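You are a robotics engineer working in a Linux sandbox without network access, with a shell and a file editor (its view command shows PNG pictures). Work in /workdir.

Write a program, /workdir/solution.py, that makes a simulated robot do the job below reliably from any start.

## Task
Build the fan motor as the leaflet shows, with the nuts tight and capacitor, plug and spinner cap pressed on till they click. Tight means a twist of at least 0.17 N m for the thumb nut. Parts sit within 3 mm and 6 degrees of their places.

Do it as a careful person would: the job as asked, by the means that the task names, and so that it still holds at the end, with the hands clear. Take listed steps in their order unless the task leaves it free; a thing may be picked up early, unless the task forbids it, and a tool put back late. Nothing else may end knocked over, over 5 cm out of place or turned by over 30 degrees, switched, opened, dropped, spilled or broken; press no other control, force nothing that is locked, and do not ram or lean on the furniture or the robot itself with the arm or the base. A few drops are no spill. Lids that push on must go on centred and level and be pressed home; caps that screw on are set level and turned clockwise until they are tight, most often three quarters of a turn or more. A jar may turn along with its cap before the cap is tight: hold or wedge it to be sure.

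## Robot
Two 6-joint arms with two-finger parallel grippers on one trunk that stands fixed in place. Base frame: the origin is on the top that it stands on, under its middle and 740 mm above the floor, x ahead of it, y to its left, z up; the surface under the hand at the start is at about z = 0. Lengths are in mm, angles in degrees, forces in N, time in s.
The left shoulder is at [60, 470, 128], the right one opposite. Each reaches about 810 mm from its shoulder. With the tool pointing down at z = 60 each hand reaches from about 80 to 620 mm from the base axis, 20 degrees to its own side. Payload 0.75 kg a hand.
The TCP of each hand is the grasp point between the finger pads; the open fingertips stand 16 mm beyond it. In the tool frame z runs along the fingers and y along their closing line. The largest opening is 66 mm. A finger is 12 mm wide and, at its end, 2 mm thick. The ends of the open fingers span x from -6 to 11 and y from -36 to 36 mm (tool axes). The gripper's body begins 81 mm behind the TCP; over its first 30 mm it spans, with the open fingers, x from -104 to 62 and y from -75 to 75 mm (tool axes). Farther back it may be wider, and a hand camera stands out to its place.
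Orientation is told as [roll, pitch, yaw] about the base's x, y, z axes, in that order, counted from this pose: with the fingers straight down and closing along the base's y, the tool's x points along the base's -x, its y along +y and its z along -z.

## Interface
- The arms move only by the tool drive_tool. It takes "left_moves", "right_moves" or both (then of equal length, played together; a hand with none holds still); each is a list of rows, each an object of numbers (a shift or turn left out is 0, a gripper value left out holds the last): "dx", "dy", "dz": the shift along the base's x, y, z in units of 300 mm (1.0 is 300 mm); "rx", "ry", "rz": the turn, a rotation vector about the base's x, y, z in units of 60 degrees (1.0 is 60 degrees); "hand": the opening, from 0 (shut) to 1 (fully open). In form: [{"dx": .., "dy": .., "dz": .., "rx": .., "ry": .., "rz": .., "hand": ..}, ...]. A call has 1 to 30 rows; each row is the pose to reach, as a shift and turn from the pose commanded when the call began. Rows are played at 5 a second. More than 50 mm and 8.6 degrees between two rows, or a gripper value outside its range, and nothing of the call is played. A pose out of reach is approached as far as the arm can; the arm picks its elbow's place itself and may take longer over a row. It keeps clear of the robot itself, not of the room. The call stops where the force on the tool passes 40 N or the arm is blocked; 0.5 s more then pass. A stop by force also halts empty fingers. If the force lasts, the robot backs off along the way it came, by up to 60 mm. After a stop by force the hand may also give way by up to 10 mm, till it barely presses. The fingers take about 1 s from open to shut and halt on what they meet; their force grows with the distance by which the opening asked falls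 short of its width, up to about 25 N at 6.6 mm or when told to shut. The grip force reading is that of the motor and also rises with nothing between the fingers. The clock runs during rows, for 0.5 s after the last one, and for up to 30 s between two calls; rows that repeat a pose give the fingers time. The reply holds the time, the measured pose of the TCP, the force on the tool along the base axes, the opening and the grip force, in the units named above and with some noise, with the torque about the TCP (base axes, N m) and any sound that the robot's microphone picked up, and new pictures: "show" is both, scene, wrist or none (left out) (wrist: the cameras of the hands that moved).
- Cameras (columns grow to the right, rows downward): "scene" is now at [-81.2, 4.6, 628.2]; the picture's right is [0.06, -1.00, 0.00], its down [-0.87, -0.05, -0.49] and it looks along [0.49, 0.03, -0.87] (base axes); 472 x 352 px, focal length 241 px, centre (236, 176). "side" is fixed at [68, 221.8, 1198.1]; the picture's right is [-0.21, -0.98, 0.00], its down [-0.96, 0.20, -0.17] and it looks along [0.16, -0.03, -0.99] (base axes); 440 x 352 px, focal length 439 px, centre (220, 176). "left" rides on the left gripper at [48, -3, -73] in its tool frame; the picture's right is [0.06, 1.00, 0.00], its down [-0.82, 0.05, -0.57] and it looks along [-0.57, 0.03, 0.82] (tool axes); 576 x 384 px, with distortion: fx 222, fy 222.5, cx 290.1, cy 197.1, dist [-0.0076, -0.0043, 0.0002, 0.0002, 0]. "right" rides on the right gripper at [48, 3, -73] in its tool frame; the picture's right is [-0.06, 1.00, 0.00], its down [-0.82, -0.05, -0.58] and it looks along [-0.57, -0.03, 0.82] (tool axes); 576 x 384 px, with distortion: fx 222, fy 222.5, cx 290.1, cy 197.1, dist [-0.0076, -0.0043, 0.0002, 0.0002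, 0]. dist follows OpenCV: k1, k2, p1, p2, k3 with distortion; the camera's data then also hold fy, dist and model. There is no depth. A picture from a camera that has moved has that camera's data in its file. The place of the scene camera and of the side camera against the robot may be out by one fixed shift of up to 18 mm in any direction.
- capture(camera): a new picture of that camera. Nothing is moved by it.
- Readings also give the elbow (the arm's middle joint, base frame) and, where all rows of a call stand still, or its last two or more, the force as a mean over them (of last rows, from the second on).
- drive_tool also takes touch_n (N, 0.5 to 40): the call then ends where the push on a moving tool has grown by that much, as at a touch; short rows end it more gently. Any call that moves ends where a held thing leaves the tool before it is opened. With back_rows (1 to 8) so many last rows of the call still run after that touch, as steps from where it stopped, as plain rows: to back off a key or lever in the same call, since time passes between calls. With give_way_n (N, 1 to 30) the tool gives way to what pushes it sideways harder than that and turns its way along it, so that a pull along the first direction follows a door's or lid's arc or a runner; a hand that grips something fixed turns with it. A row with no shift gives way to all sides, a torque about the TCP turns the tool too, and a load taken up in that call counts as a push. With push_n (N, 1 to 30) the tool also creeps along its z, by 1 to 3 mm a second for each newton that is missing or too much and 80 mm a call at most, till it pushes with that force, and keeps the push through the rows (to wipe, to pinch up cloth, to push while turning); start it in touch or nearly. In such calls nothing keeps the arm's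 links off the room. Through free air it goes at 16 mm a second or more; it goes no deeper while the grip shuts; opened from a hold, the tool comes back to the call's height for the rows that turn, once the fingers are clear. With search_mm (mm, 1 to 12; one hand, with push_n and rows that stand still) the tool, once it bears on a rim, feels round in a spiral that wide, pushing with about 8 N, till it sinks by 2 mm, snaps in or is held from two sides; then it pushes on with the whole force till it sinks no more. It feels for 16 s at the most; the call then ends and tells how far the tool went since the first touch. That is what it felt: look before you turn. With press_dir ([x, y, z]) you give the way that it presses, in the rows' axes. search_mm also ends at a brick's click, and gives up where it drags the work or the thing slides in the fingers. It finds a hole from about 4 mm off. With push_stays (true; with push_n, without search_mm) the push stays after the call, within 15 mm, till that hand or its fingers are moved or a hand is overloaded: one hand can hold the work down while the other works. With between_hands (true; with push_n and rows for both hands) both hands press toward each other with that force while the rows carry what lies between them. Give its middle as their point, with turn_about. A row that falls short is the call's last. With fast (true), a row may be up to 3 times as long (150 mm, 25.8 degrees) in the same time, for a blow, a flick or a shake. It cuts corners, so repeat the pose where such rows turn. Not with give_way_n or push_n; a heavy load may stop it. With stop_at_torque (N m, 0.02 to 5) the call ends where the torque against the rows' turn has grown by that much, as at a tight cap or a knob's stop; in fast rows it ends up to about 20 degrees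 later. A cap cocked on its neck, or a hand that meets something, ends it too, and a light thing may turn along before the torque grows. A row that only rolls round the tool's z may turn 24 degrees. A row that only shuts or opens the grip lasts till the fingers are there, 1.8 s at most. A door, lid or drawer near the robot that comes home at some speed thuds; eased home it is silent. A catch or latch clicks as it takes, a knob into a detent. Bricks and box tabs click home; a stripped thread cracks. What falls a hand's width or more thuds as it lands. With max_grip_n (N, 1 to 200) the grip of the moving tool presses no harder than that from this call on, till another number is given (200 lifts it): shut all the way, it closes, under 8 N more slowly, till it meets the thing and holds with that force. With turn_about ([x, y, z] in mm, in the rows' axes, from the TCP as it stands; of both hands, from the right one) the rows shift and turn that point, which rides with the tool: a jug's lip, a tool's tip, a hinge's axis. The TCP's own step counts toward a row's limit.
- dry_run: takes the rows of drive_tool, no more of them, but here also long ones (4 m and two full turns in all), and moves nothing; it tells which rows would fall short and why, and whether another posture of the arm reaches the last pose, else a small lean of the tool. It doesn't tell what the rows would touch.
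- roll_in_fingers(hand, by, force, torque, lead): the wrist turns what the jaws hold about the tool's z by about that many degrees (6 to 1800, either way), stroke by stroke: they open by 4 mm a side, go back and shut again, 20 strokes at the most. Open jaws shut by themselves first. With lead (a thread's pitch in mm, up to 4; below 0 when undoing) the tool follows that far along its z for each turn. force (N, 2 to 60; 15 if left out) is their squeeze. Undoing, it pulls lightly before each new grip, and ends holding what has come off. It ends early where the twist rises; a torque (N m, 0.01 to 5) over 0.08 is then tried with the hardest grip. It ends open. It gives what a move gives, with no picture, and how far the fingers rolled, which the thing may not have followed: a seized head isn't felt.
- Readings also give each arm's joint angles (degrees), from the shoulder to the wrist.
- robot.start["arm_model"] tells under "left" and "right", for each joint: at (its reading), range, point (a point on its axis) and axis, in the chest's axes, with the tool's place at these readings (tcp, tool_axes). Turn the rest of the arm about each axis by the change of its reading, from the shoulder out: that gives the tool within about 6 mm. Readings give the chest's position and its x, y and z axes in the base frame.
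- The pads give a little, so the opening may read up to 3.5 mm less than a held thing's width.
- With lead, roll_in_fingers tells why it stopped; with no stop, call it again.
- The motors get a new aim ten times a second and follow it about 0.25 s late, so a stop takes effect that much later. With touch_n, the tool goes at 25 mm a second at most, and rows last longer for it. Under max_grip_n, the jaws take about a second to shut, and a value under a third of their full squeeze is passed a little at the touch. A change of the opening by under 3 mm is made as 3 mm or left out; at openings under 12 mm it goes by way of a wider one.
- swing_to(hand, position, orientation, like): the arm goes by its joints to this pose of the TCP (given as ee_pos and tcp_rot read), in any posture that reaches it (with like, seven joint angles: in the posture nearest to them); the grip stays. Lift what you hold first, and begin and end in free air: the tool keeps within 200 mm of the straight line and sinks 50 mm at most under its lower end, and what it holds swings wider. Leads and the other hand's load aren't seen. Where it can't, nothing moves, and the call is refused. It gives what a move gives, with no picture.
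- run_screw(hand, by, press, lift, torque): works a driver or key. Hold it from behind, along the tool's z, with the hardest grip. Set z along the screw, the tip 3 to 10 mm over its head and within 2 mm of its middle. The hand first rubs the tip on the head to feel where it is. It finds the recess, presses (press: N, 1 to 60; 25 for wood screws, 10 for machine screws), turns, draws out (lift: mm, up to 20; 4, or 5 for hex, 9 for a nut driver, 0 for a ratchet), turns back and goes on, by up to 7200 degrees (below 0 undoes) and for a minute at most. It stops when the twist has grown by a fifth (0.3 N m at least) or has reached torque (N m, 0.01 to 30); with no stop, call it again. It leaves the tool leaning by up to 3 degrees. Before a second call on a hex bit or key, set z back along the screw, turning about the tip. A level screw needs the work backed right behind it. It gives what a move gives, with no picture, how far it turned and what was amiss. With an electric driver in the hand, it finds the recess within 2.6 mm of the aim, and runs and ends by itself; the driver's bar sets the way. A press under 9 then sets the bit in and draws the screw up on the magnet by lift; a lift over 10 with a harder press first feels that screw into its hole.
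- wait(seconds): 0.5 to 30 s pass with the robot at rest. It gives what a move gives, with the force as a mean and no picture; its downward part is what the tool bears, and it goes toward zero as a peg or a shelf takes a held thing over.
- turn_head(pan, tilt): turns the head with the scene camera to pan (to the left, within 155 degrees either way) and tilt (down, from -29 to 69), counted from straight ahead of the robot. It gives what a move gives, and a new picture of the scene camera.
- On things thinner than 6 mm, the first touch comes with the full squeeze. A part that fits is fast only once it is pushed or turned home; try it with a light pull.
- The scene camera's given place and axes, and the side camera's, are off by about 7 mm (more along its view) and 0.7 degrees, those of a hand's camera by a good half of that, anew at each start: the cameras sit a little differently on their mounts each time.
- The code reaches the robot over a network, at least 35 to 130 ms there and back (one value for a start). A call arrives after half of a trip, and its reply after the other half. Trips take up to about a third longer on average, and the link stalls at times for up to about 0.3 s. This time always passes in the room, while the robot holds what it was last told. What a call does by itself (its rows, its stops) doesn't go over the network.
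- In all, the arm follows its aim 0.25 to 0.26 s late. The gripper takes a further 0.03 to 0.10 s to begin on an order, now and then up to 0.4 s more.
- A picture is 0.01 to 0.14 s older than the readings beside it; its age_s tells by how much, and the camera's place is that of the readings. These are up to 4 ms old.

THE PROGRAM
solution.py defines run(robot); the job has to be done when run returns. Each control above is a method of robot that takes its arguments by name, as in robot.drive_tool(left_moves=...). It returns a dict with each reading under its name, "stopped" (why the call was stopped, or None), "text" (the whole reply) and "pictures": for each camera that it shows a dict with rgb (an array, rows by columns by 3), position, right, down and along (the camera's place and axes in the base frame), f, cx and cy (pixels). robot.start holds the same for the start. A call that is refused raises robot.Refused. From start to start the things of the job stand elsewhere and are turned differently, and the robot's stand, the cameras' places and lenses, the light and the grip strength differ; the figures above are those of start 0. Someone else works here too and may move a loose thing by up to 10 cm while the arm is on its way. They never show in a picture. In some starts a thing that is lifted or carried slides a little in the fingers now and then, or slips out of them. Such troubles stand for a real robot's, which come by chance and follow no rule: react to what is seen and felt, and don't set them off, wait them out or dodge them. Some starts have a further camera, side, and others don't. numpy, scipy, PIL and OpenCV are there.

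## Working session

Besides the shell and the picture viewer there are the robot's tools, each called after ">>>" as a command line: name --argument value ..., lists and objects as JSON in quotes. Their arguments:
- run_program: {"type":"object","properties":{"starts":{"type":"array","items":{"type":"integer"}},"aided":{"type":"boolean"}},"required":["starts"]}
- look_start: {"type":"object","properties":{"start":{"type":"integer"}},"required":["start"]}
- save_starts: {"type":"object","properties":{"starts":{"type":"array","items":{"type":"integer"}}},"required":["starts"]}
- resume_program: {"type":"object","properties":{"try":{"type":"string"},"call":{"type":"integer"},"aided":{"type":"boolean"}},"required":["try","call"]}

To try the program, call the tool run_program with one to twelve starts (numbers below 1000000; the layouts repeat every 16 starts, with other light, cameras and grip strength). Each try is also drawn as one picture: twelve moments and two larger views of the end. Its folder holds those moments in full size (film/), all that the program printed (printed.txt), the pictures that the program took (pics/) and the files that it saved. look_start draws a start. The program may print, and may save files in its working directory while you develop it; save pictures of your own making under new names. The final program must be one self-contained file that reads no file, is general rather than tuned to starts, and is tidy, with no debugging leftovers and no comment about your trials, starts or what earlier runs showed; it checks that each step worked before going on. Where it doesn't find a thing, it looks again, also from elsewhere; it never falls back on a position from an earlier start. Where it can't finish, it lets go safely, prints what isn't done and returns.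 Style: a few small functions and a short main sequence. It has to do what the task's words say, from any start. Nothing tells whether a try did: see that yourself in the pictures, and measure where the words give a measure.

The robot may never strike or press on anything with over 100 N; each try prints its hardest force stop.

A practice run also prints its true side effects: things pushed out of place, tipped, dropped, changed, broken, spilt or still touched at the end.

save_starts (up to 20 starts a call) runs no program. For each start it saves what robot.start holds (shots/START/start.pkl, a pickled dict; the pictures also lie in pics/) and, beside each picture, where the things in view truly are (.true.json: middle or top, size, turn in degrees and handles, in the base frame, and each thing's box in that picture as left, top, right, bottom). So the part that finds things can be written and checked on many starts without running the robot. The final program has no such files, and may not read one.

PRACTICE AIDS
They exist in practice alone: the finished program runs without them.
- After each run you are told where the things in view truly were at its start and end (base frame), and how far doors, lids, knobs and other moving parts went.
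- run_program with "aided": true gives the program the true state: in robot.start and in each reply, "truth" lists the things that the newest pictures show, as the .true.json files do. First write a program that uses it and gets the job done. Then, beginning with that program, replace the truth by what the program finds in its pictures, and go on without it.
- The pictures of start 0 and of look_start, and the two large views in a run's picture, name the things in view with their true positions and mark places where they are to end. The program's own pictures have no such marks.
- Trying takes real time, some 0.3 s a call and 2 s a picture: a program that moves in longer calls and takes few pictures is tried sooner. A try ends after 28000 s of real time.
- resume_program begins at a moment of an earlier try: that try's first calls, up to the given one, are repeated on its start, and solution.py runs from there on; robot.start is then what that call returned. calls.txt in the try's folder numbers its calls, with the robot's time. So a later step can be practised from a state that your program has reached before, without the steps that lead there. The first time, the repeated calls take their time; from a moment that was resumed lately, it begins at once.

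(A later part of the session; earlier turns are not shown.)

```bash
cd /workdir; cat src/j_handle.py src/l_finish.py
```

```text
# ---------------------------------------------------------------- picking up and putting down

SPARE_OPENINGS = np.array([SPARE_OPENING, 15, 22])


def swung(degrees, slide=0):
    """In the tool's axes, a turn about the line between the finger pads, and a slide along the fingers."""
    return shift(*PADS + slide * Z) @ turn(Y, degrees) @ shift(*-PADS)


def pick_costs(arm, kind, at, relief):
    """What it costs to take a part with each of its grips, and the pose, among those that look alike, to take it at."""
    grips = GRIPS[kind]
    table = costs(arm, (at @ kind.alike)[:, None] @ grips.holds, grips.widths + SPARE_OPENING, relief)
    return table.min(axis=0) + grips.costs, at @ kind.alike[table.argmin(axis=0)]


def best_put(bench, arm, kind, holds, widths, extras, relief, near):
    """The best way to set a part down for the left hand from one of these holds, each with its extra cost: the
    whole cost, the hold's number and the part's pose. If it is laid on its side, standing it up is part of the cost."""
    def best(places, onward):
        table = costs(arm, places[:, None] @ holds, widths + SPARE_OPENING, relief) + onward[:, None] + extras
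        place, hold = np.unravel_index(table.argmin(), table.shape)
        return table.min(), hold, places[place]

    rests, upright = resting(kind)
    spots, onward = free_spots({arm, bench.left}, relief, np.linalg.norm(apply(rests[0], kind.hull)[:, :2], axis=1).max(), near)
    places, onward = (spots[:, None] @ YAWS).reshape(-1, 1, 4, 4) @ rests, onward.repeat(len(YAWS))[:, None]
    stood = best(places[:, upright].reshape(-1, 4, 4), onward.repeat(upright.sum()))
    grips = Grips(*(column[GRIPS[kind].halfway] for column in GRIPS[kind]))
    if stood[0] < extras.min() + 5.5 or not len(grips.holds):
        return stood
    tables = np.array([costs(other, places[:, :, None] @ grips.holds, grips.widths + SPARE_OPENING, relief) for other in bench.arms])
    standing = (tables + onward[..., None])[:, :, upright].min(axis=(1, 2), keepdims=True) + grips.costs
    onward = onward + 4 + (tables + standing).min(axis=(0, 3))
    kept = np.isfinite(onward) & ~upright & (relief.settle(kind, places)[..., 2, 3] < places[..., 2, 3] + 0.5)
    return min(stood, best(places[kept], onward[kept]), key=lambda put: put[0]) if kept.any() else stood


def refit(bench, part, view):
    """Updates a loose part from a close view; a part that doesn't show there is lost."""
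    def tracked(at):
        rested = ground.settle(part.kind, at, 2 * part.leans)
        prior = stiffness((3, 3, mm), (degrees, degrees, 6), lever=at[:3, :3] @ part.kind.middle)
        return track(part.kind, view, rested if abs((rested - at)[2, 3]) < 3.5 else at, prior, bench.near(part.middle, part))

    ground, (mm, degrees) = bench.ground(), (1, 3) if part.leans else (0.5, 0.5)
    seen, *twins = [tracked(part.at @ twin) for twin in [np.eye(4), *part.kind.twins]]
    log('   refit', part.kind.name, 'q %.2f' % seen.quality, np.array([twin.quality for twin in twins]), difference(seen.at, part.at) * DEG)
    dump(view, [(part.kind, seen.at)], 'refit')
    twin = max(twins, key=lambda twin: twin.quality, default=seen)
    if twin.quality > max(seen.quality + 0.04, LIKELY):
        part.at = twin.at
        raise Mishap(f'the {part.kind.name} lies the other way round')
    if seen.quality < 0.42:
        bench.loose.remove(part)
        raise Mishap(f'the {part.kind.name} is no longer where it was', part.middle)
    part.at = seen.at


def check_hold(bench, arm, view):
    """Measures how the part lies in the fingers, where it may have swung or slid: a little or, failing that, far.
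    The rotor, when it is seen along its shaft, shows too little of its depth and must be tried at many angles."""
    load, endwise = arm.load, arm.load.kind is ROTOR and arm.gap < 15
    expected, slides = view.tool @ load.at, (0, -3.5, 3.5, -7, 7)
    prior = stiffness((1.5, 0.4, 0.1 if endwise else 1), (3, 5, 1.5), view.tool, apply(view.tool, PADS) - expected[:3, 3])
    foot = apply(expected, load.kind.hull)[:, 2].min()
    others = view.hand[:2] + [(kind, at) for kind, at in bench.near(expected[:3, 3]) if apply(at, kind.hull)[:, 2].max() > foot]
    stages = (((np.arange(-12, 13, 1.5), (0,)), ((0, -6, 6), (6, -6, -12, -20))) if endwise else
              (((0, -10, 10), slides), ((-22, 22, -36, 36), slides)))
    fits = []
    for stage in stages:
        for degrees, slide in itertools.product(*stage):
            fitted = fit(load.kind, [view], view.tool @ swung(degrees, slide) @ load.at, prior, others, masked=False)
            fits.append((fitted.share * (1 - min(0.2, degrees ** 2 / 700 + abs(slide) / 20)), fitted))
        best = max(fits, key=lambda pair: pair[0])[1]
        if best.share > 0.3:
            break
    log('   hold', load.kind.name, 'gap %.1f len %.0f' % (arm.gap, best.length), np.array([best.share]), difference(inverse(view.tool) @ best.at, load.at) * DEG, off_truth(apply(best.at, load.kind.middle)))
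    dump(view, [(load.kind, best.at)], 'hold', others)
    if best.share > 0.2:
        load.at = inverse(view.tool) @ best.at


def pick(bench, arm, part, hold, width):
    """Takes a loose part, with the tool at a pose given in the part's axes, and lifts it."""
    opening = roomy(arm, part.at @ hold, width + SPARE_OPENINGS, bench.relief(but=part))
    for _ in range(3):
        before = part.middle
        refit(bench, part, bench.look(arm, part.at @ hold @ shift(z=-APPROACH), opening=opening))
        if np.linalg.norm(part.middle - before) < 4:
            break
    goal = part.at @ hold
    if not arm.feel(goal):
        arm.trim(goal, PADS, 0.9)
    log('   at grip', difference(inverse(goal) @ arm.tool, np.eye(4)) * DEG, 'push', arm.push)
    if np.linalg.norm((arm.tool - goal)[:3, 3]) < 4:
        arm.grip(0)
    log('   gripped gap %.1f (width %.1f) force %.1f' % (arm.gap, width, arm.reply[arm.side + '_finger_force']))
    if not 0.82 * width - 4 < arm.gap < width + 2:
        arm.shunned.append(goal)
        let_go(arm, opening)
        bench.loose.remove(part)
        raise Mishap(f'the fingers missed the {part.kind.name}', part.middle)
    bench.loose.remove(part)
    at = inverse(arm.tool) @ part.at
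    arm.load, arm.held_gap, arm.fetched_from = Part(part.kind, shift(y=-apply(at @ hold, PADS)[1]) @ at), arm.gap, part.at
    arm.move(shift(z=35) @ arm.tool, speed=60, show='wrist')
    check_hold(bench, arm, seen_by(arm))


def let_go(arm, opening):
    """Opens the hand and draws it back; gives the view from there."""
    arm.load = None
    arm.grip(max(opening, arm.gap))
    arm.move(arm.tool @ shift(z=-APPROACH), speed=70, show='wrist')
    return seen_by(arm)


def put_down(bench, arm):
    """Sets the part in a hand down on a free spot that the left hand reaches, or else where it came from. It may
    come down a little askew, and right itself."""
    load, width, relief, askew = arm.load, arm.gap + 2, bench.relief(), np.array([0, -3, 3, -6, 6])
    holds = np.array([inverse(load.at) @ swung(degrees) for degrees in askew])
    cost, best, place = best_put(bench, arm, load.kind, holds, width, np.abs(askew) * (0.3 + load.kind.mass), relief, arm.tool[:3, 3] * [1, 1, 0])
    place = place if np.isfinite(cost) else arm.fetched_from
    log('  put', load.kind.name, 'cost', cost, 'at', place[:3, 3], 'axis', place[:3, 2])
    set_down(bench, arm, place, swung(askew[best]), roomy(arm, place @ holds[best], width + SPARE_OPENINGS, relief))


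def set_down(bench, arm, place, swing, opening):
    load = arm.load
    check_hold(bench, arm, bench.look(arm, shift(z=18) @ place @ inverse(load.at) @ swing))
    goal = place @ inverse(load.at) @ swing
    arm.move(shift(z=5) @ goal, speed=50)
    arm.touch(shift(z=-8) @ goal, 6, 12)
    log('   down', difference(arm.tool @ load.at, place) * DEG, 'push', arm.push)
    part = Part(load.kind, shift(*(apply(arm.tool, load.middle) - apply(place, load.kind.middle))[:2]) @ place)
    bench.loose.append(part)
    refit(bench, part, let_go(arm, opening))


# A plan gives its cost, the arm, the part, the pose to take it at, the grip, and whether it can then go straight in.
Plan = collections.namedtuple('Plan', 'cost arm part at grip direct')


def moving_plans(bench, part, relief):
    """For each arm, the best way to take a part and set it down elsewhere."""
    grips = GRIPS[part.kind]
    for arm in bench.arms:
        picking, poses = pick_costs(arm, part.kind, part.at, relief)
        some = np.union1d(np.argsort(picking)[:40], np.flatnonzero(grips.halfway | (grips.leans > 125)))
        some = some[np.isfinite(picking[some])]
        if len(some):
            cost, best, _ = best_put(bench, arm, part.kind, grips.holds[some], grips.widths[some], picking[some], relief, part.middle * [1, 1, 0])
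            yield Plan(3 + cost, arm, part, poses[some[best]], some[best], False)


def best_plan(bench, parts, fitting):
    """The best way to get one of these parts nearer its place, given what it costs to fit it with each grip."""
    plans, reliefs = [], [bench.relief(but=part) for part in parts]
    for part, relief in zip(parts, reliefs):
        picking, poses = pick_costs(bench.left, part.kind, part.at, relief)
        best = np.argmin(picking + fitting)
        plans.append(Plan(picking[best] + fitting[best], bench.left, part, poses[best], best, True))
    for part, relief in zip(parts, reliefs):
        if min(plan.cost for plan in plans) > 4 + 2 * (len(plans) > len(parts)):
            plans += moving_plans(bench, part, relief)
    log(' plans', np.array([plan.cost for plan in plans]))
    return min(plans, key=lambda plan: plan.cost)


def carry_out(bench, plan):
    grips, plan.part.at = GRIPS[plan.part.kind], plan.at
    log(' plan', plan.part.kind.name, plan.part.middle, 'direct' if plan.direct else 'move', plan.arm.side, 'cost %.1f lean %.0f width %.0f tool tilt %.0f' % (plan.cost, grips.leans[plan.grip], grips.widths[plan.grip], angle_between((plan.at @ grips.holds[plan.grip])[:3, 2], -Z)))
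    pick(bench, plan.arm, plan.part, grips.holds[plan.grip], grips.widths[plan.grip])
    if not plan.direct:
        put_down(bench, plan.arm)


def fetch(bench, kind, place, lean):
    """Gets a part into the left hand, held so that it can go to its place with the hand leaning no more than so
    many degrees. A part that is out of reach or lies on its side is first set down nearer or upright."""
    grips = GRIPS[kind]
    fitting = costs(bench.left, (place @ kind.alike)[:, None] @ grips.holds, grips.widths + 7, bench.relief()).min(axis=0)
    fitting = np.where(grips.leans <= lean, fitting + grips.leans / 12, np.inf)
    log(' fitting', fitting.min(), grips.leans[fitting.argmin()], grips.widths[fitting.argmin()], grips.costs[fitting.argmin()])
    if not np.isfinite(fitting.min()):
        raise Unfinished(f'the hand has no room to fit the {kind.name}')
    for _ in range(5):
        if not any(part.kind is kind for part in bench.loose):
            bench.take_inventory()
        parts = [part for part in bench.loose if part.kind is kind]
        if not parts:
            raise Unfinished(f'no {kind.name} was found')
        parts = [part for part in parts if part.overlaps(Part(kind, place))] or parts
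        plan = best_plan(bench, parts, fitting - fitting.min())
        if not np.isfinite(plan.cost):
            bench.loose.remove(plan.part)
            raise Mishap(f'the hand has no room to take the {kind.name}', plan.part.middle)
        carry_out(bench, plan)
        if plan.direct:
            return
    raise Mishap(f'the {kind.name} could not be brought within reach')


# ---------------------------------------------------------------- making a part sit

CLICKING = PLUG, CAPACITOR, CAP


def fingertips_at(tool, spot, middle=PADS[0]):
    """A tool pose, shifted so that its fingertips come to a spot."""
    return shift(*spot - apply(tool, np.array([middle, 0, TIP]))) @ tool


def press(arm, goal, forces):
    """Pushes toward a tool pose, harder each time, till something clicks."""
    for force in forces:
        if not arm.clicked:
            arm.touch(goal, force, 8)
            log('  pressed', force, 'short by %.1f' % (arm.tool - goal)[2, 3], 'push', arm.push, arm.reply.get('heard'))


def tamp(arm, part, place, hold, width):
    """Pushes a part down with the fingertips, above where they held it. Gives its height over its place as felt."""
    top = np.r_[apply(hold, PADS)[:2], part.kind.corners[:, 2].max()]
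    above = fingertips_at(arm.tool, apply(part.at, top + 5 * Z))
    home = shift(z=apply(place, top)[2] - apply(part.at, top + 5 * Z)[2]) @ above
    arm.grip(2 if part.kind in (ROTOR, CAP) else max(width - 7, 12.5 * (part.kind is SPACER)))
    if not arm.feel(above):
        arm.trim(above, PADS, 0.6)
    arm.clicked = False
    press(arm, shift(z=-10) @ home, (22, 30) if part.kind in CLICKING else (6, 6))
    log('  TAMPED %.1f' % (arm.tool - home)[2, 3])
    return (arm.tool - home)[2, 3]


def square_up(bench, place):
    """Closes the fingers on a bearing that lies on the rim of its seat, across their last grip, to centre it."""
    arm = bench.left
    tools = np.array([fingertips_at(place @ quarter @ FINGERS_DOWN, apply(place, 6 * Z)) for quarter in QUARTERS])
    goal = tools[np.argmin(costs(arm, tools, 40, bench.relief()).clip(0, 50) + 60 * np.abs(tools[:, :, 1] @ arm.tool[:, 1]).round())]
    goal = drift(bench, bench.look(arm, goal @ shift(z=-APPROACH), opening=40)) @ goal
    if not arm.feel(goal):
        arm.trim(goal, PADS, 0.35)
        arm.grip(27)
    log('  SQUARED', difference(inverse(goal) @ arm.tool, np.eye(4)) * DEG, 'gap %.1f' % arm.gap)


def screw_on(arm, place):
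    """Runs a nut down its stud in long strokes of the wrist with a light grip, then tightens it slowly with a hard
    one. Tells whether it came tight. The fingers take it high, which keeps the hand above the rotor's shaft."""
    down = False
    for stroke in range(12):
        arm.grip(33)
        arm.roll(30 if down else 160)
        goal = fingertips_at(onto(arm.tool[:3, 2], -place[:3, 2]) @ arm.tool, apply(place, 10.5 * Z), 0.5)
        if not stroke and arm.feel(goal):
            return False
        arm.trim(goal, PADS, 0.8)
        arm.grip(0 if down else 19.5)
        log('   gripped', (arm.tool - goal)[:3, 3], 'gap %.1f force %.1f' % (arm.gap, arm.reply['left_finger_force']), arm.reply['left_wrist_torque'], arm.reply['left_ft_force'])
        stopped = arm.roll(-25, 10, stop_at_torque=0.25) if down else arm.roll(-160, stop_at_torque=0.08)
        log('  ROLLED', 'slow' if down else 'fast', apply(inverse(place) @ arm.tool, [0.5, 0, TIP]), 'roll %.1f gap %.1f' % (arm.joints[5], arm.gap), arm.reply['left_wrist_torque'], arm.reply['left_ft_force'], arm.reply.get('heard'), off_truth(apply(place, NUT.middle)))
        if stopped and down:
            return 'torque' in arm.reply['stopped']
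        down = stopped
    return False


def misfit(part, place):
    """How far a part is from its place: mm to the side, mm in height, and degrees of tilt."""
    x, y, z = (inverse(place) @ part.at)[:3, 3]
    return np.array([np.hypot(x, y), abs(z), angle_between(part.at[:3, 2], place[:3, 2])])


def sits(part, place):
    return part.quality > 0.4 and all(misfit(part, place) < (2, 2.5, 4.5))


def inspect(bench, step, view, height):
    """A step's part as a view shows it, at its place or hung up above it, and how that view has the motor moved.
    A part that is threaded on the shaft or a stud can only be off in height."""
    moved, place, threaded = drift(bench, view), place_of(bench, step), step.place[2, 3] > 70
    others, place = beside(bench, Part(step.kind, place), view, moved), moved @ place
    seated = stiffness((0.4, 0.4, 3), (0.7, 0.7, 5)) if threaded or step.kind is ROTOR else stiffness((2, 2, 0.3), 4)
    parts = [track(step.kind, view, place, seated, others, 1.5, 4)]
    if not sits(parts[0], place) or height > 3:
        for z in (height, *step.rims):
            parts.append(track(step.kind, view, place @ shift(z=z), seated if threaded else stiffness((2, 2, 1.5), 5), others))
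    part = max(parts, key=lambda part: part.quality + 0.05 * (part is parts[0]))
    log(' SEEN', step.kind.name, 'released at %.1f' % height, np.array([p.quality for p in parts]), difference(inverse(place) @ part.at, np.eye(4)) * DEG, 'sits' if sits(part, place) else 'OFF', off_truth(part.middle))
    dump(view, [(step.kind, part.at)], 'built', others)
    return part, moved


def finish(bench, step, hold, width):
    """Lets go of a part that was lowered to its place, and works on it till it is seen to sit there, or heard or
    felt to where that is surer, and is fast if it has to be. A part that won't is left as a loose one."""
    arm, kind, place = bench.left, step.kind, place_of(bench, step)
    opening = roomy(arm, place @ hold, width + np.array([5, 9, 14]), bench.relief())
    height = (inverse(place) @ arm.tool @ inverse(hold))[2, 3]
    done = arm.clicked if kind in CLICKING else kind not in (ROTOR, NUT)
    for tries in range(4, -1, -1):
        part, moved = inspect(bench, step, let_go(arm, opening), height)
        kept = Part(kind, inverse(moved) @ part.at, part.quality)
        if done and (kind in (ROTOR, *CLICKING) or sits(kept, place)):
            bench.built.append(kept if sits(kept, place) else Part(kind, place))
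            return
        if not tries or part.quality < 0.4 or height < -5 or any(misfit(kept, place) > (5, 100, 14)):
            break
        if kind is NUT:
            done, height = screw_on(arm, moved @ place), 0
        elif step is STEPS[0]:
            square_up(bench, place)
        else:
            height = tamp(arm, part, moved @ place, hold, width)
            done = arm.clicked if kind in CLICKING else kind is not ROTOR or abs(height) < 3
    if kind is NUT and not tries:
        raise Unfinished('a thumb nut does not come tight')
    if kept.quality > LIKELY:
        bench.loose.append(kept)
    raise Mishap(f'the {kind.name} does not sit in its place', kept.middle)


def build(bench, step):
    arm = bench.left
    fetch(bench, step.kind, place_of(bench, step), step.lean)
    part, width, arm.clicked = arm.load, arm.gap + 2, False
    try:
        place = lower(bench, step)
        if step.kind in CLICKING:
            press(arm, over(arm, place, -12), (14, 22))
    except Mishap as mishap:
        log('  mishap', mishap)
        if arm.load or not Part(part.kind, arm.tool @ part.at).overlaps(Part(part.kind, place_of(bench, step))):
            raise
    finish(bench, step, inverse(part.at), width)


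# ---------------------------------------------------------------- the job

def prepare(bench, number):
    """Before a step, moves away the parts that the motor would be in the way of by the time they are needed."""
    base = bench.fixed[BASE]
    for part in [part for part in bench.loose if np.linalg.norm((part.middle - base[:3, 3])[:2]) < 170 and part.kind.radius < 40]:
        needed = max(n for n, step in enumerate(STEPS) if step.kind is part.kind)
        relief = bench.relief(but=part)
        reliefs = [relief, Relief([(step.kind, base @ step.place) for step in STEPS[number:needed]], relief.heights)]
        now, later = (min(pick_costs(arm, part.kind, part.at, heights)[0].min() for arm in bench.arms) for heights in reliefs)
        if later > now + 3.5:
            plan = min(moving_plans(bench, part, relief), key=lambda plan: plan.cost)
            if np.isfinite(plan.cost):
                carry_out(bench, plan)


def empty_hands(bench):
    for arm in bench.arms:
        if arm.load:
            put_down(bench, arm)


def persist(bench, job, *arguments, tries=9):
    """Does a job. After a mishap it empties the hands, looks for what went missing and begins again."""
    mishap = None
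    for _ in range(tries):
        try:
            if mishap and mishap.spot is not None and bench.missing():
                bench.search(mishap.spot * [1, 1, 0])
            empty_hands(bench)
            return job(bench, *arguments)
        except Mishap as latest:
            log('MISHAP', latest, latest.spot)
            mishap = latest
    raise Unfinished(str(mishap))


def clear_away(bench):
    bench.go(bench.working, PARKED[bench.working.side])
```

```bash
cd /workdir; cat src/h_plan.py src/i_bench.py
```

```text
# ---------------------------------------------------------------- grips, and room for the hand

TIP = 16
PADS = np.array([3.25, 0, 12.0])
APPROACH = 36
SPARE_OPENING = 10
YAWS = np.array([turn(Z, yaw) for yaw in range(0, 360, 30)])
MAST = Solid(tube(0, 34, 0, 700, 'black'), 50), np.eye(4)

Grips = collections.namedtuple('Grips', 'holds widths leans halfway costs')


def pinch(height, width, depths, heading=0, radius=0, cost=0.0, leans=(0, 143)):
    """Grips on a point of a thing, closing along its y turned by a heading. The fingertips go by each of the depths
    beyond the point, and the hand leans from the thing's axis by so many degrees at least and at most."""
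    point = turn(Z, heading) @ shift(0, radius, height)
    return [(point @ turn(Y, lean) @ half @ FINGERS_DOWN @ shift(-PADS[0], 0, depth - TIP), width, abs(lean),
             35 < abs(lean) < 55, cost + 0.4 * n) for lean in np.arange(-180, 180, 7.5) if leans[0] <= abs(lean) <= leans[1]
            for half in QUARTERS[::2] for n, depth in enumerate(depths)]


def endwise(length, depth):
    """Grips on both ends of a thing that lies on its side."""
    return [(turn(Z, angle) @ shift(z=length / 2) @ turn(X, 90) @ half @ FINGERS_DOWN @ shift(-PADS[0], 0, depth - TIP), length, 90, False, 2.0)
            for angle in range(0, 360, 15) for half in QUARTERS[::2]]


def grips(*pinches):
    return Grips(*map(np.array, zip(*itertools.chain(*pinches))))


POLE_GRIPS = grips(*[pinch(height, 13.2, (depth,), 90, leans=leans) for height, depth, leans in
                     ((44.5, 3, (0, 25)), (46, 3, (30, 60)), (46, -4, (65, 90)), (5, -4, (90, 115)), (5, 2, (120, 143)))],
                   pinch(44.5, 27.6, (3, -1), cost=0.5), endwise(51, 3))
GRIPS = {
    BEARING: grips(pinch(6.5, 30, (1.6,), leans=(0, 30)), pinch(5, 30, (2.5, 1), leans=(35, 90)), endwise(9, 3)),
    YOKE: grips(pinch(17, 27.2, (8,), -45, 53.6, leans=(0, 30))),
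    RED_POLE: POLE_GRIPS,
    YELLOW_POLE: POLE_GRIPS,
    ROTOR: grips(pinch(128, 8, (8,), leans=(0, 30)), pinch(34, 41.6, (6,), cost=1, leans=(45, 90))),
    SPACER: grips(pinch(7, 18, (3, 1)), endwise(14, 4)),
    SHIELD: grips(pinch(32, 39.8, (6,), leans=(0, 15))),
    NUT: grips(pinch(9.5, 23, (3.5, 1)), endwise(14.6, 4)),
    PLUG: grips(pinch(20, 24, (4, 1, -1.5), 90), pinch(20, 11.6, (4,), cost=0.3), endwise(28, 4)),
    CAPACITOR: grips(pinch(21, 38, (5, 2, 0), 90), pinch(21, 15.6, (5,), cost=0.3), endwise(30, 4)),
    COLLAR: grips(pinch(5.5, 22, (2.8, 1)), endwise(10, 4)),
    IMPELLER: grips(pinch(22, 42, (4.5,), -105, leans=(0, 15))),
    CAP: grips(pinch(8, 26, (4, 1)), endwise(23, 5)),
}


def hand_shape():
    """Points on the hand, each with the way it goes as the hand opens, in groups. Each group comes with the margins
    in mm, to the side and below, from those that it must keep to those that it had better keep."""
    def spaced(corners, step=8):
        lines = [np.linspace(a, b, int(np.linalg.norm(a - b, axis=-1).max() / step) + 2) for a, b in zip(corners, corners[1:])]
        return np.concatenate([line[:-1] for line in lines] + [corners[-1:]])

    def shell(*spans):
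        points = np.array(list(itertools.product(*(np.linspace(a, b, (b - a) // 13 + 2) for a, b in spans))))
        return points[np.isin(points[:, 0], spans[0]) | np.isin(points[:, 1], spans[1]) | (points[:, 2] == spans[2][1])]

    loops = [loop for corners in finger_corners(0.01) for loop in spaced(corners.reshape(-1, 4, 3))]
    fingers = np.concatenate([spaced(np.r_[loop, loop[:1]], 8 if loop[0, 2] < -10 else 4)[:-1] for loop in loops])
    ways, low = np.sign(fingers) * Y / 2, fingers[:, 2] > -10
    body = np.concatenate([shell((-38, 30), (-75, 75), (-110, -81)), shell((-105, -38), (-27, 27), (-145, -88)),
                           shell((30, 62), (-14, 14), (-110, -66)), *[ring(50, z, 10) for z in (-160, -200, -240)]])
    return [(((-1.5, -2.5), (0, -1.2), (1.5, 0.7), (3, 0.7), (6, 0.7)), fingers[low], ways[low]),
            (((0, -1), (1.5, 1), (3, 1.5), (6, 2), (12, 3)), fingers[~low], ways[~low]),
            (((3, -1), (6, 2), (9, 4.5), (12, 8), (24, 13)), body, 0 * body)]


HAND = hand_shape()


def costs(arm, tools, openings, relief):
    """How awkward each of these tool poses is; infinite where it is out of reach or the hand has no room."""
    shape = tools.shape[:-2]
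    tools, openings = tools.reshape(-1, 4, 4), np.broadcast_to(openings, shape).ravel()
    total = np.where((tools[:, 2, 2] < -0.5) & (np.abs(tools[:, 2, 1]) < 0.5), 1 + tools[:, 2, 2] + 2 * np.abs(tools[:, 2, 1]), np.inf)
    fine = np.flatnonzero(np.isfinite(total))
    if len(fine):
        joints, spare = arm.solve(tools[fine])
        spare = np.minimum(spare, arm.solve(tools[fine] @ shift(z=-APPROACH))[1])
        total[fine] += np.where(spare < 2, np.inf, (14 - spare).clip(0) / 10)
        total[fine] += np.abs(joints - arm.joints).max(axis=1) / 400 + np.abs(joints[:, 3]) / 200
    for shunned in arm.shunned:
        total += 3 * (np.linalg.norm((tools - shunned)[:, :3] * [80, 80, 80, 1], axis=(1, 2)) < 45)
    for margins, points, ways in HAND:
        fine = np.flatnonzero(np.isfinite(total))
        for chunk in np.array_split(fine, len(fine) // 400 + 1):
            spots = apply(np.float32(tools[chunk]), np.float32(points + ways * openings[chunk, None, None]))
            cells = relief.cells(spots)
            for (aside, below), cost in zip(margins, (np.inf, 15, 4, 0.6, 0.25)):
                total[chunk[np.any(relief.grown(aside)[cells] + below > spots[..., 2], axis=-1)]] += cost
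    return total.reshape(shape)


def roomy(arm, tool, openings, relief):
    """The widest of these openings that isn't awkward at a tool pose."""
    openings = np.minimum(openings, 66)
    return openings[np.argmin(costs(arm, np.array([tool] * len(openings)), openings, relief) - openings / 60)]


def via(arm, end, height, pull):
    """The highest tool pose within reach, up to a height, over a spot so many mm nearer the shoulder than a pose."""
    inward = pull * unit((arm.shoulder - end[:3, 3]) * [1, 1, 0])
    rungs = np.array([shift(*inward + up * Z) @ end for up in np.linspace(max(height - end[2, 3], 0), 0, 12)] + [end])
    joints, spare = arm.solve(rungs)
    fine = (spare > 0) & (np.abs(joints[:, 5] - joints[-1, 5]) < 90)
    return rungs[fine.argmax()] if fine.any() else end


def route(arm, goal, relief, floor):
    """Joint angles along a short way to a tool pose that keeps the hand and its load clear of things, and that
    crosses the table no lower than the floor."""
    points = np.concatenate([points + ways * arm.gap for _, points, ways in HAND]
                            + ([apply(arm.load.at, arm.load.kind.hull)] if arm.load else []))
    ends, best = (arm.tool, goal), (np.inf, None)
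    for detour, height, pull in sorted((height + 2 * pull, height, pull) for height in range(0, 360, 30) for pull in (0, 30, 90)):
        if detour / 100 > best[0] or 0 < height <= min(end[2, 3] for end in ends):
            continue
        first, second = (via(arm, end, height, pull) for end in ends)
        up, joints = arm.line(first, arm.joints), arm.solve(second)[0]
        count = int(max(np.abs(joints - up[-1]).max() / 5, np.linalg.norm(first - second) / 15)) + 2
        path = up + list(np.linspace(up[-1], joints, count)) + arm.line(goal, joints)
        spots = apply(np.array([arm.chain(angles)[0] for angles in path]), points)
        cost = detour / 100 + sum(weight * np.any(relief.under(spots, margin) + margin > spots[..., 2], axis=1).sum()
                                  for margin, weight in ((0, 30), (6, 3), (13.5, 0.5)))
        if np.linalg.norm((ends[0] - goal)[:2, 3]) > 40:
            cost += max(floor - spots[len(up):len(up) + count, :, 2].min(), 0) / 25
        best = min(best, (cost, path), key=lambda pair: pair[0])
    return best[1]


def resting(kind):
    """The poses in which a kind of thing can be set down with its middle over the origin; the upright ones first."""
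    alike = kind.alike[::ROUND // 2] if kind.round else kind.alike
    turned = [rest @ same for rest in kind.rests for same in alike]
    poses = [shift(*-apply(at, kind.middle)[:2], -apply(at, kind.hull)[:, 2].min()) @ at for at in turned]
    return np.array(poses), np.arange(len(poses)) < len(alike)


def free_spots(arms, relief, radius, near):
    """Poses on flat tops with room for a thing of this radius that these arms reach, and what each costs."""
    flat = (relief.heights < 12.5) & (cv2.dilate(relief.heights, None) == cv2.erode(relief.heights, None))
    grid = np.mgrid[110:440:6, -150:440:6, :1].reshape(3, -1).T * 1.0
    room = cv2.distanceTransform(np.uint8(flat), cv2.DIST_L2, 5)[relief.cells(grid)] * relief.CELL - radius
    cost = np.where(room > 3, (45 - room).clip(0) / 20, np.inf) + np.linalg.norm(grid - near, axis=1) / 300
    cost += sum(relief.under(grid, margin) > 95 for margin in (60, 110))
    for arm in arms:
        reach = np.linalg.norm((grid - arm.shoulder)[:, :2], axis=1)
        cost += ((reach - 520).clip(0) / 50) ** 2 + (260 - reach).clip(0) / 30
    chosen = []
    while len(chosen) < 10 and np.isfinite(cost.min()):
        spot = grid[cost.argmin()]
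        chosen.append((shift(*spot[:2], relief.under(spot)), cost.min()))
        cost[np.linalg.norm(grid - spot, axis=1) < 35] = np.inf
    if not chosen:
        raise Unfinished('there is no free spot to put a part down')
    return map(np.array, zip(*chosen))


# ---------------------------------------------------------------- the bench and what lies on it

def hand_pose(x, y, z, yaw=0, tilt=0):
    return shift(x, y, z) @ turn(Z, yaw) @ turn(Y, -tilt) @ FINGERS_DOWN


PARKED = {'left': hand_pose(250, 420, 260, -20), 'right': hand_pose(250, -400, 260, 20)}
OVERVIEW = {
    'left': ((310, 170, 220, 0, 5), (310, 30, 210, 0, 10), (160, 20, 210, 0, 0), (240, 90, 210, -90, 10),
             (290, 230, 210, -90, 20), (330, 190, 210, -180, 0), (280, 90, 210, 80, 0), (150, 170, 220, 0, -10),
             (260, 340, 220, 0, -5), (330, 500, 220, 0, 0)),
    'right': ((320, -260, 220, 0, 5), (150, -220, 220, 0, -10), (300, -200, 210, -80, 0), (300, -60, 210, 0, 10),
              (230, 20, 210, 45, 25), (270, 30, 210, 85, 25), (320, -50, 210, 130, 15)),
}
SURE, LIKELY = 0.6, 0.48
TABLE = (30, -480), (640, 720)
LOOKS = np.array([turn(Y, tilt) @ FINGERS_DOWN @ shift(-8, 0, -away) for away in (85, 130, 190) for tilt in (0, 20, -20)])

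# The paints that give some kinds away, and the inner and outer radius of the ring that these paints fill.
LARGE_KINDS = (((IMPELLER,), ('blue',), 0, 86), ((YOKE,), ('iron', 'black', 'grey'), 39, 54),
               ((SHIELD,), ('grey', 'steel', 'white'), 45, 54), ((ROTOR,), ('steel', 'grey', 'iron'), 0, 21))
SMALL_KINDS = (((RED_POLE, YELLOW_POLE), ('red', 'copper'), 0, 12), ((YELLOW_POLE, NUT, SPACER), ('brass', 'yellow'), 0, 9),
               ((BEARING, PLUG, CAP, CAPACITOR, COLLAR), ('white', 'grey', 'steel', 'black', 'iron'), 0, 15))


class Bench:
    """The two arms, and what is known of the table: fixed things, built-in parts, loose parts and other clutter."""

    def __init__(self, robot, needed):
        self.left, self.right = self.arms = Arm(robot, 'left'), Arm(robot, 'right')
        self.needed, self.working = collections.Counter(needed), self.left
        self.fixed, self.leaflets, self.built, self.loose, self.clutter, self.bumps = {}, [], [], [], 160, 0

    def things(self, but=None):
        return [*self.fixed.items(), *[(part.kind, part.at) for part in self.leaflets + self.built + self.loose if part is not but]]

    def near(self, spot, but=None):
        """The known things close enough to a spot to hide it or show behind it."""
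        return [(kind, at) for kind, at in self.things(but) if np.linalg.norm((at[:3, 3] - spot)[:2]) < kind.radius + 70]

    def relief(self, but=None):
        return Relief([MAST] + self.things(but), self.clutter)

    def ground(self):
        return Relief([*self.fixed.items(), *[(part.kind, part.at) for part in self.built]])

    def missing(self):
        return self.needed - collections.Counter(part.kind for part in self.loose + self.built + [arm.load for arm in self.arms] if part)

    def go(self, arm, goal, **options):
        """Takes a hand to a pose over whatever is in the way, or may have been put there; the other hand makes room."""
        if arm is not self.working:
            self.go(self.working, PARKED[self.working.side])
            self.working = arm
        tallest = max(kind.corners[:, 2].max() for kind in [RED_POLE, *self.missing(), *[part.kind for part in self.loose]])
        if arm.drive(route(arm, goal, self.relief(), tallest + 25 + 50 * self.bumps), **options):
            self.bumps += 1
            arm.move(shift(z=30) @ arm.tool)
            raise Mishap('the hand met something on its way')

    def look(self, arm, goal, **options):
        self.go(arm, goal, show='wrist', **options)
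        return seen_by(arm)

    def look_at(self, spot, views):
        """A close view of a spot, from another side than the views that there are."""
        relief, choices = self.relief(), []
        tools = shift(*spot[:2], 12) @ YAWS[:, None] @ LOOKS
        rays = apply(tools.reshape(-1, 4, 4), self.left.mount[:3, 3]) - (spot + 12 * Z)
        sight = spot + 12 * Z + rays[:, None] * np.linspace(0.15, 0.8, 14)[:, None]
        cost = np.linalg.norm(rays, axis=1) / 60 + 2 * np.any(relief.under(sight) > sight[..., 2].clip(70), axis=1)
        cost += 3 * (relief.under(tools[..., :3, 3], 75) > tools[..., 2, 3] - 2 * TIP).ravel()
        for view in close_views(views, spot):
            cost += 3 * (1 - np.linalg.norm(unit(rays) - unit(view.at[:3, 3] - spot), axis=1) / 0.45).clip(0)
        for arm in self.arms:
            total = cost + costs(arm, tools @ shift(z=10), 66, relief).ravel() + 1.5 * (arm is not self.working)
            choices.append((total.min(), arm, tools.reshape(-1, 4, 4)[total.argmin()]))
        total, arm, tool = min(choices, key=lambda choice: choice[0])
        return [self.look(arm, tool, opening=66)] if np.isfinite(total) else []

    def look_closer(self, spots, views):
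        """More views, till each spot shows in two close ones."""
        views, waiting = list(views), [spot for spot in spots for _ in range(2)]
        while waiting:
            arm = self.working
            spot = waiting.pop(np.argmin([np.linalg.norm(spot - arm.tool[:3, 3]) + 900 * (arm.sign * spot[1] < -40) for spot in waiting]))
            if len(close_views(views, spot)) < 2:
                views += self.look_at(spot, views)
        return views

    def overview(self):
        """Views of the whole table, from a little elsewhere each time."""
        views, aside = [], shift(*RANDOM.uniform(-20, 20, 2) * bool(self.fixed), 30 * bool(self.built))
        for arm in sorted(self.arms, key=lambda arm: arm.sign):
            views += [self.look(arm, aside @ hand_pose(*place), opening=66) for place in OVERVIEW[arm.side]]
            arm.white = np.median([view.table for view in views if view.arm is arm], axis=0)
        for view in views:
            view.table = view.table_colour(view.arm.white)
        return views

    def survey(self):
        """Looks the whole table over for the parts that are missing or in doubt."""
        views = self.overview()
        if not self.fixed:
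            self.fixed = Calibration(self.arms, views).places
            self.leaflets = [Part(LEAFLET, at) for at in Hints(views, self.things(), (340, -800), TABLE[1], 4).leaflets()]
        self.loose = [part for part in self.loose if part.quality > SURE]
        hints = Hints(views, self.things(), *TABLE)
        self.take_stock(hints, views, LARGE_KINDS)
        self.clutter = hints.heights()
        spots = itertools.islice(hints.spots(self.missing_paints(), 0, 12), self.missing().total() + 6)
        views = self.look_closer(spots, views)
        hints = Hints(views, self.things(), *TABLE)
        self.take_stock(hints, views, LARGE_KINDS + SMALL_KINDS)
        self.clutter = hints.heights()

    def take_inventory(self):
        """Surveys the table till all parts are known, as one may be moved meanwhile; doubtful ones get another look."""
        for _ in range(3):
            self.survey()
            for part in [part for part in self.loose if part.quality < SURE]:
                self.loose.remove(part)
                self.search(part.middle * [1, 1, 0])
            log('INVENTORY', len(self.loose), 'missing', [kind.name for kind in self.missing()])
            if not self.missing():
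                return

    def search(self, spot):
        """Looks around a spot for the parts that have gone missing."""
        views = self.look_at(spot, [])
        low, high = np.maximum(spot[:2] - 150, TABLE[0]), np.minimum(spot[:2] + 150, TABLE[1])
        for around in ([], [spot + 85 * quarter[:3, 0] for quarter in QUARTERS]):
            for place in around:
                views += self.look_at(place, views)
            hints = Hints(views, self.things(), low, high)
            views = self.look_closer(itertools.islice(hints.spots(self.missing_paints(), 0, 12), 2), views)
            self.take_stock(Hints(views, self.things(), low, high), views, LARGE_KINDS + SMALL_KINDS)
            if not self.missing():
                return

    def missing_paints(self):
        return {paint for kinds, paints, _, _ in LARGE_KINDS + SMALL_KINDS if set(kinds) & set(self.missing()) for paint in paints}

    def take_stock(self, hints, views, groups):
        """Adds the missing parts of these groups that the views show."""
        ground, leaflets = self.ground(), Relief([(part.kind, part.at) for part in self.leaflets])
        for part in self.loose:
            hints.forget(part.kind, part.at)
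        found = []
        for kinds, *marks in groups:
            wanted = collections.Counter({kind: self.missing()[kind] for kind in kinds})
            for spot in itertools.islice(hints.spots(*marks), wanted.total() + 6):
                if not +wanted:
                    break
                parts = [part for part in recognise(kinds, views, spot, ground, self.near(spot))
                         if part.quality > LIKELY and leaflets.under(part.middle) < 30]
                log('  spot', spot[:2], *[f'{p.kind.name} q {p.quality:.2f} ev {p.evidence:.0f} {p.middle.round()} t{angle_between(p.at[:3, 2], Z):.0f};' for p in parts[:2]])
                if parts and (parts[0].quality > SURE + 0.05 or any(map(parts[0].overlaps, found))):
                    hints.forget(parts[0].kind, parts[0].at)
                    wanted[parts[0].kind] -= parts[0].quality > SURE
                found += parts
        found = [part for part in found if all(part.evidence > 0.75 * other.evidence for other in found if part.overlaps(other))]
        for part in sorted(found, key=lambda part: -part.quality - np.log(abs(part.evidence))):
            if self.missing()[part.kind] and not any(map(part.overlaps, self.loose)):
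                self.loose.append(part)
                hints.forget(part.kind, part.at)


def seen_by(arm):
    pictures = arm.reply['pictures'] or arm.robot.capture(camera=arm.side)['pictures']
    return View(arm, pictures[arm.side])


def close_views(views, spot):
    near = [view for view in views if np.linalg.norm(view.at[:3, 3] - spot) < 235 and view.shows(spot + 15 * DIRECTIONS[70::5]).all()]
    return best_views(near, spot, 15, 2) if near else []
```

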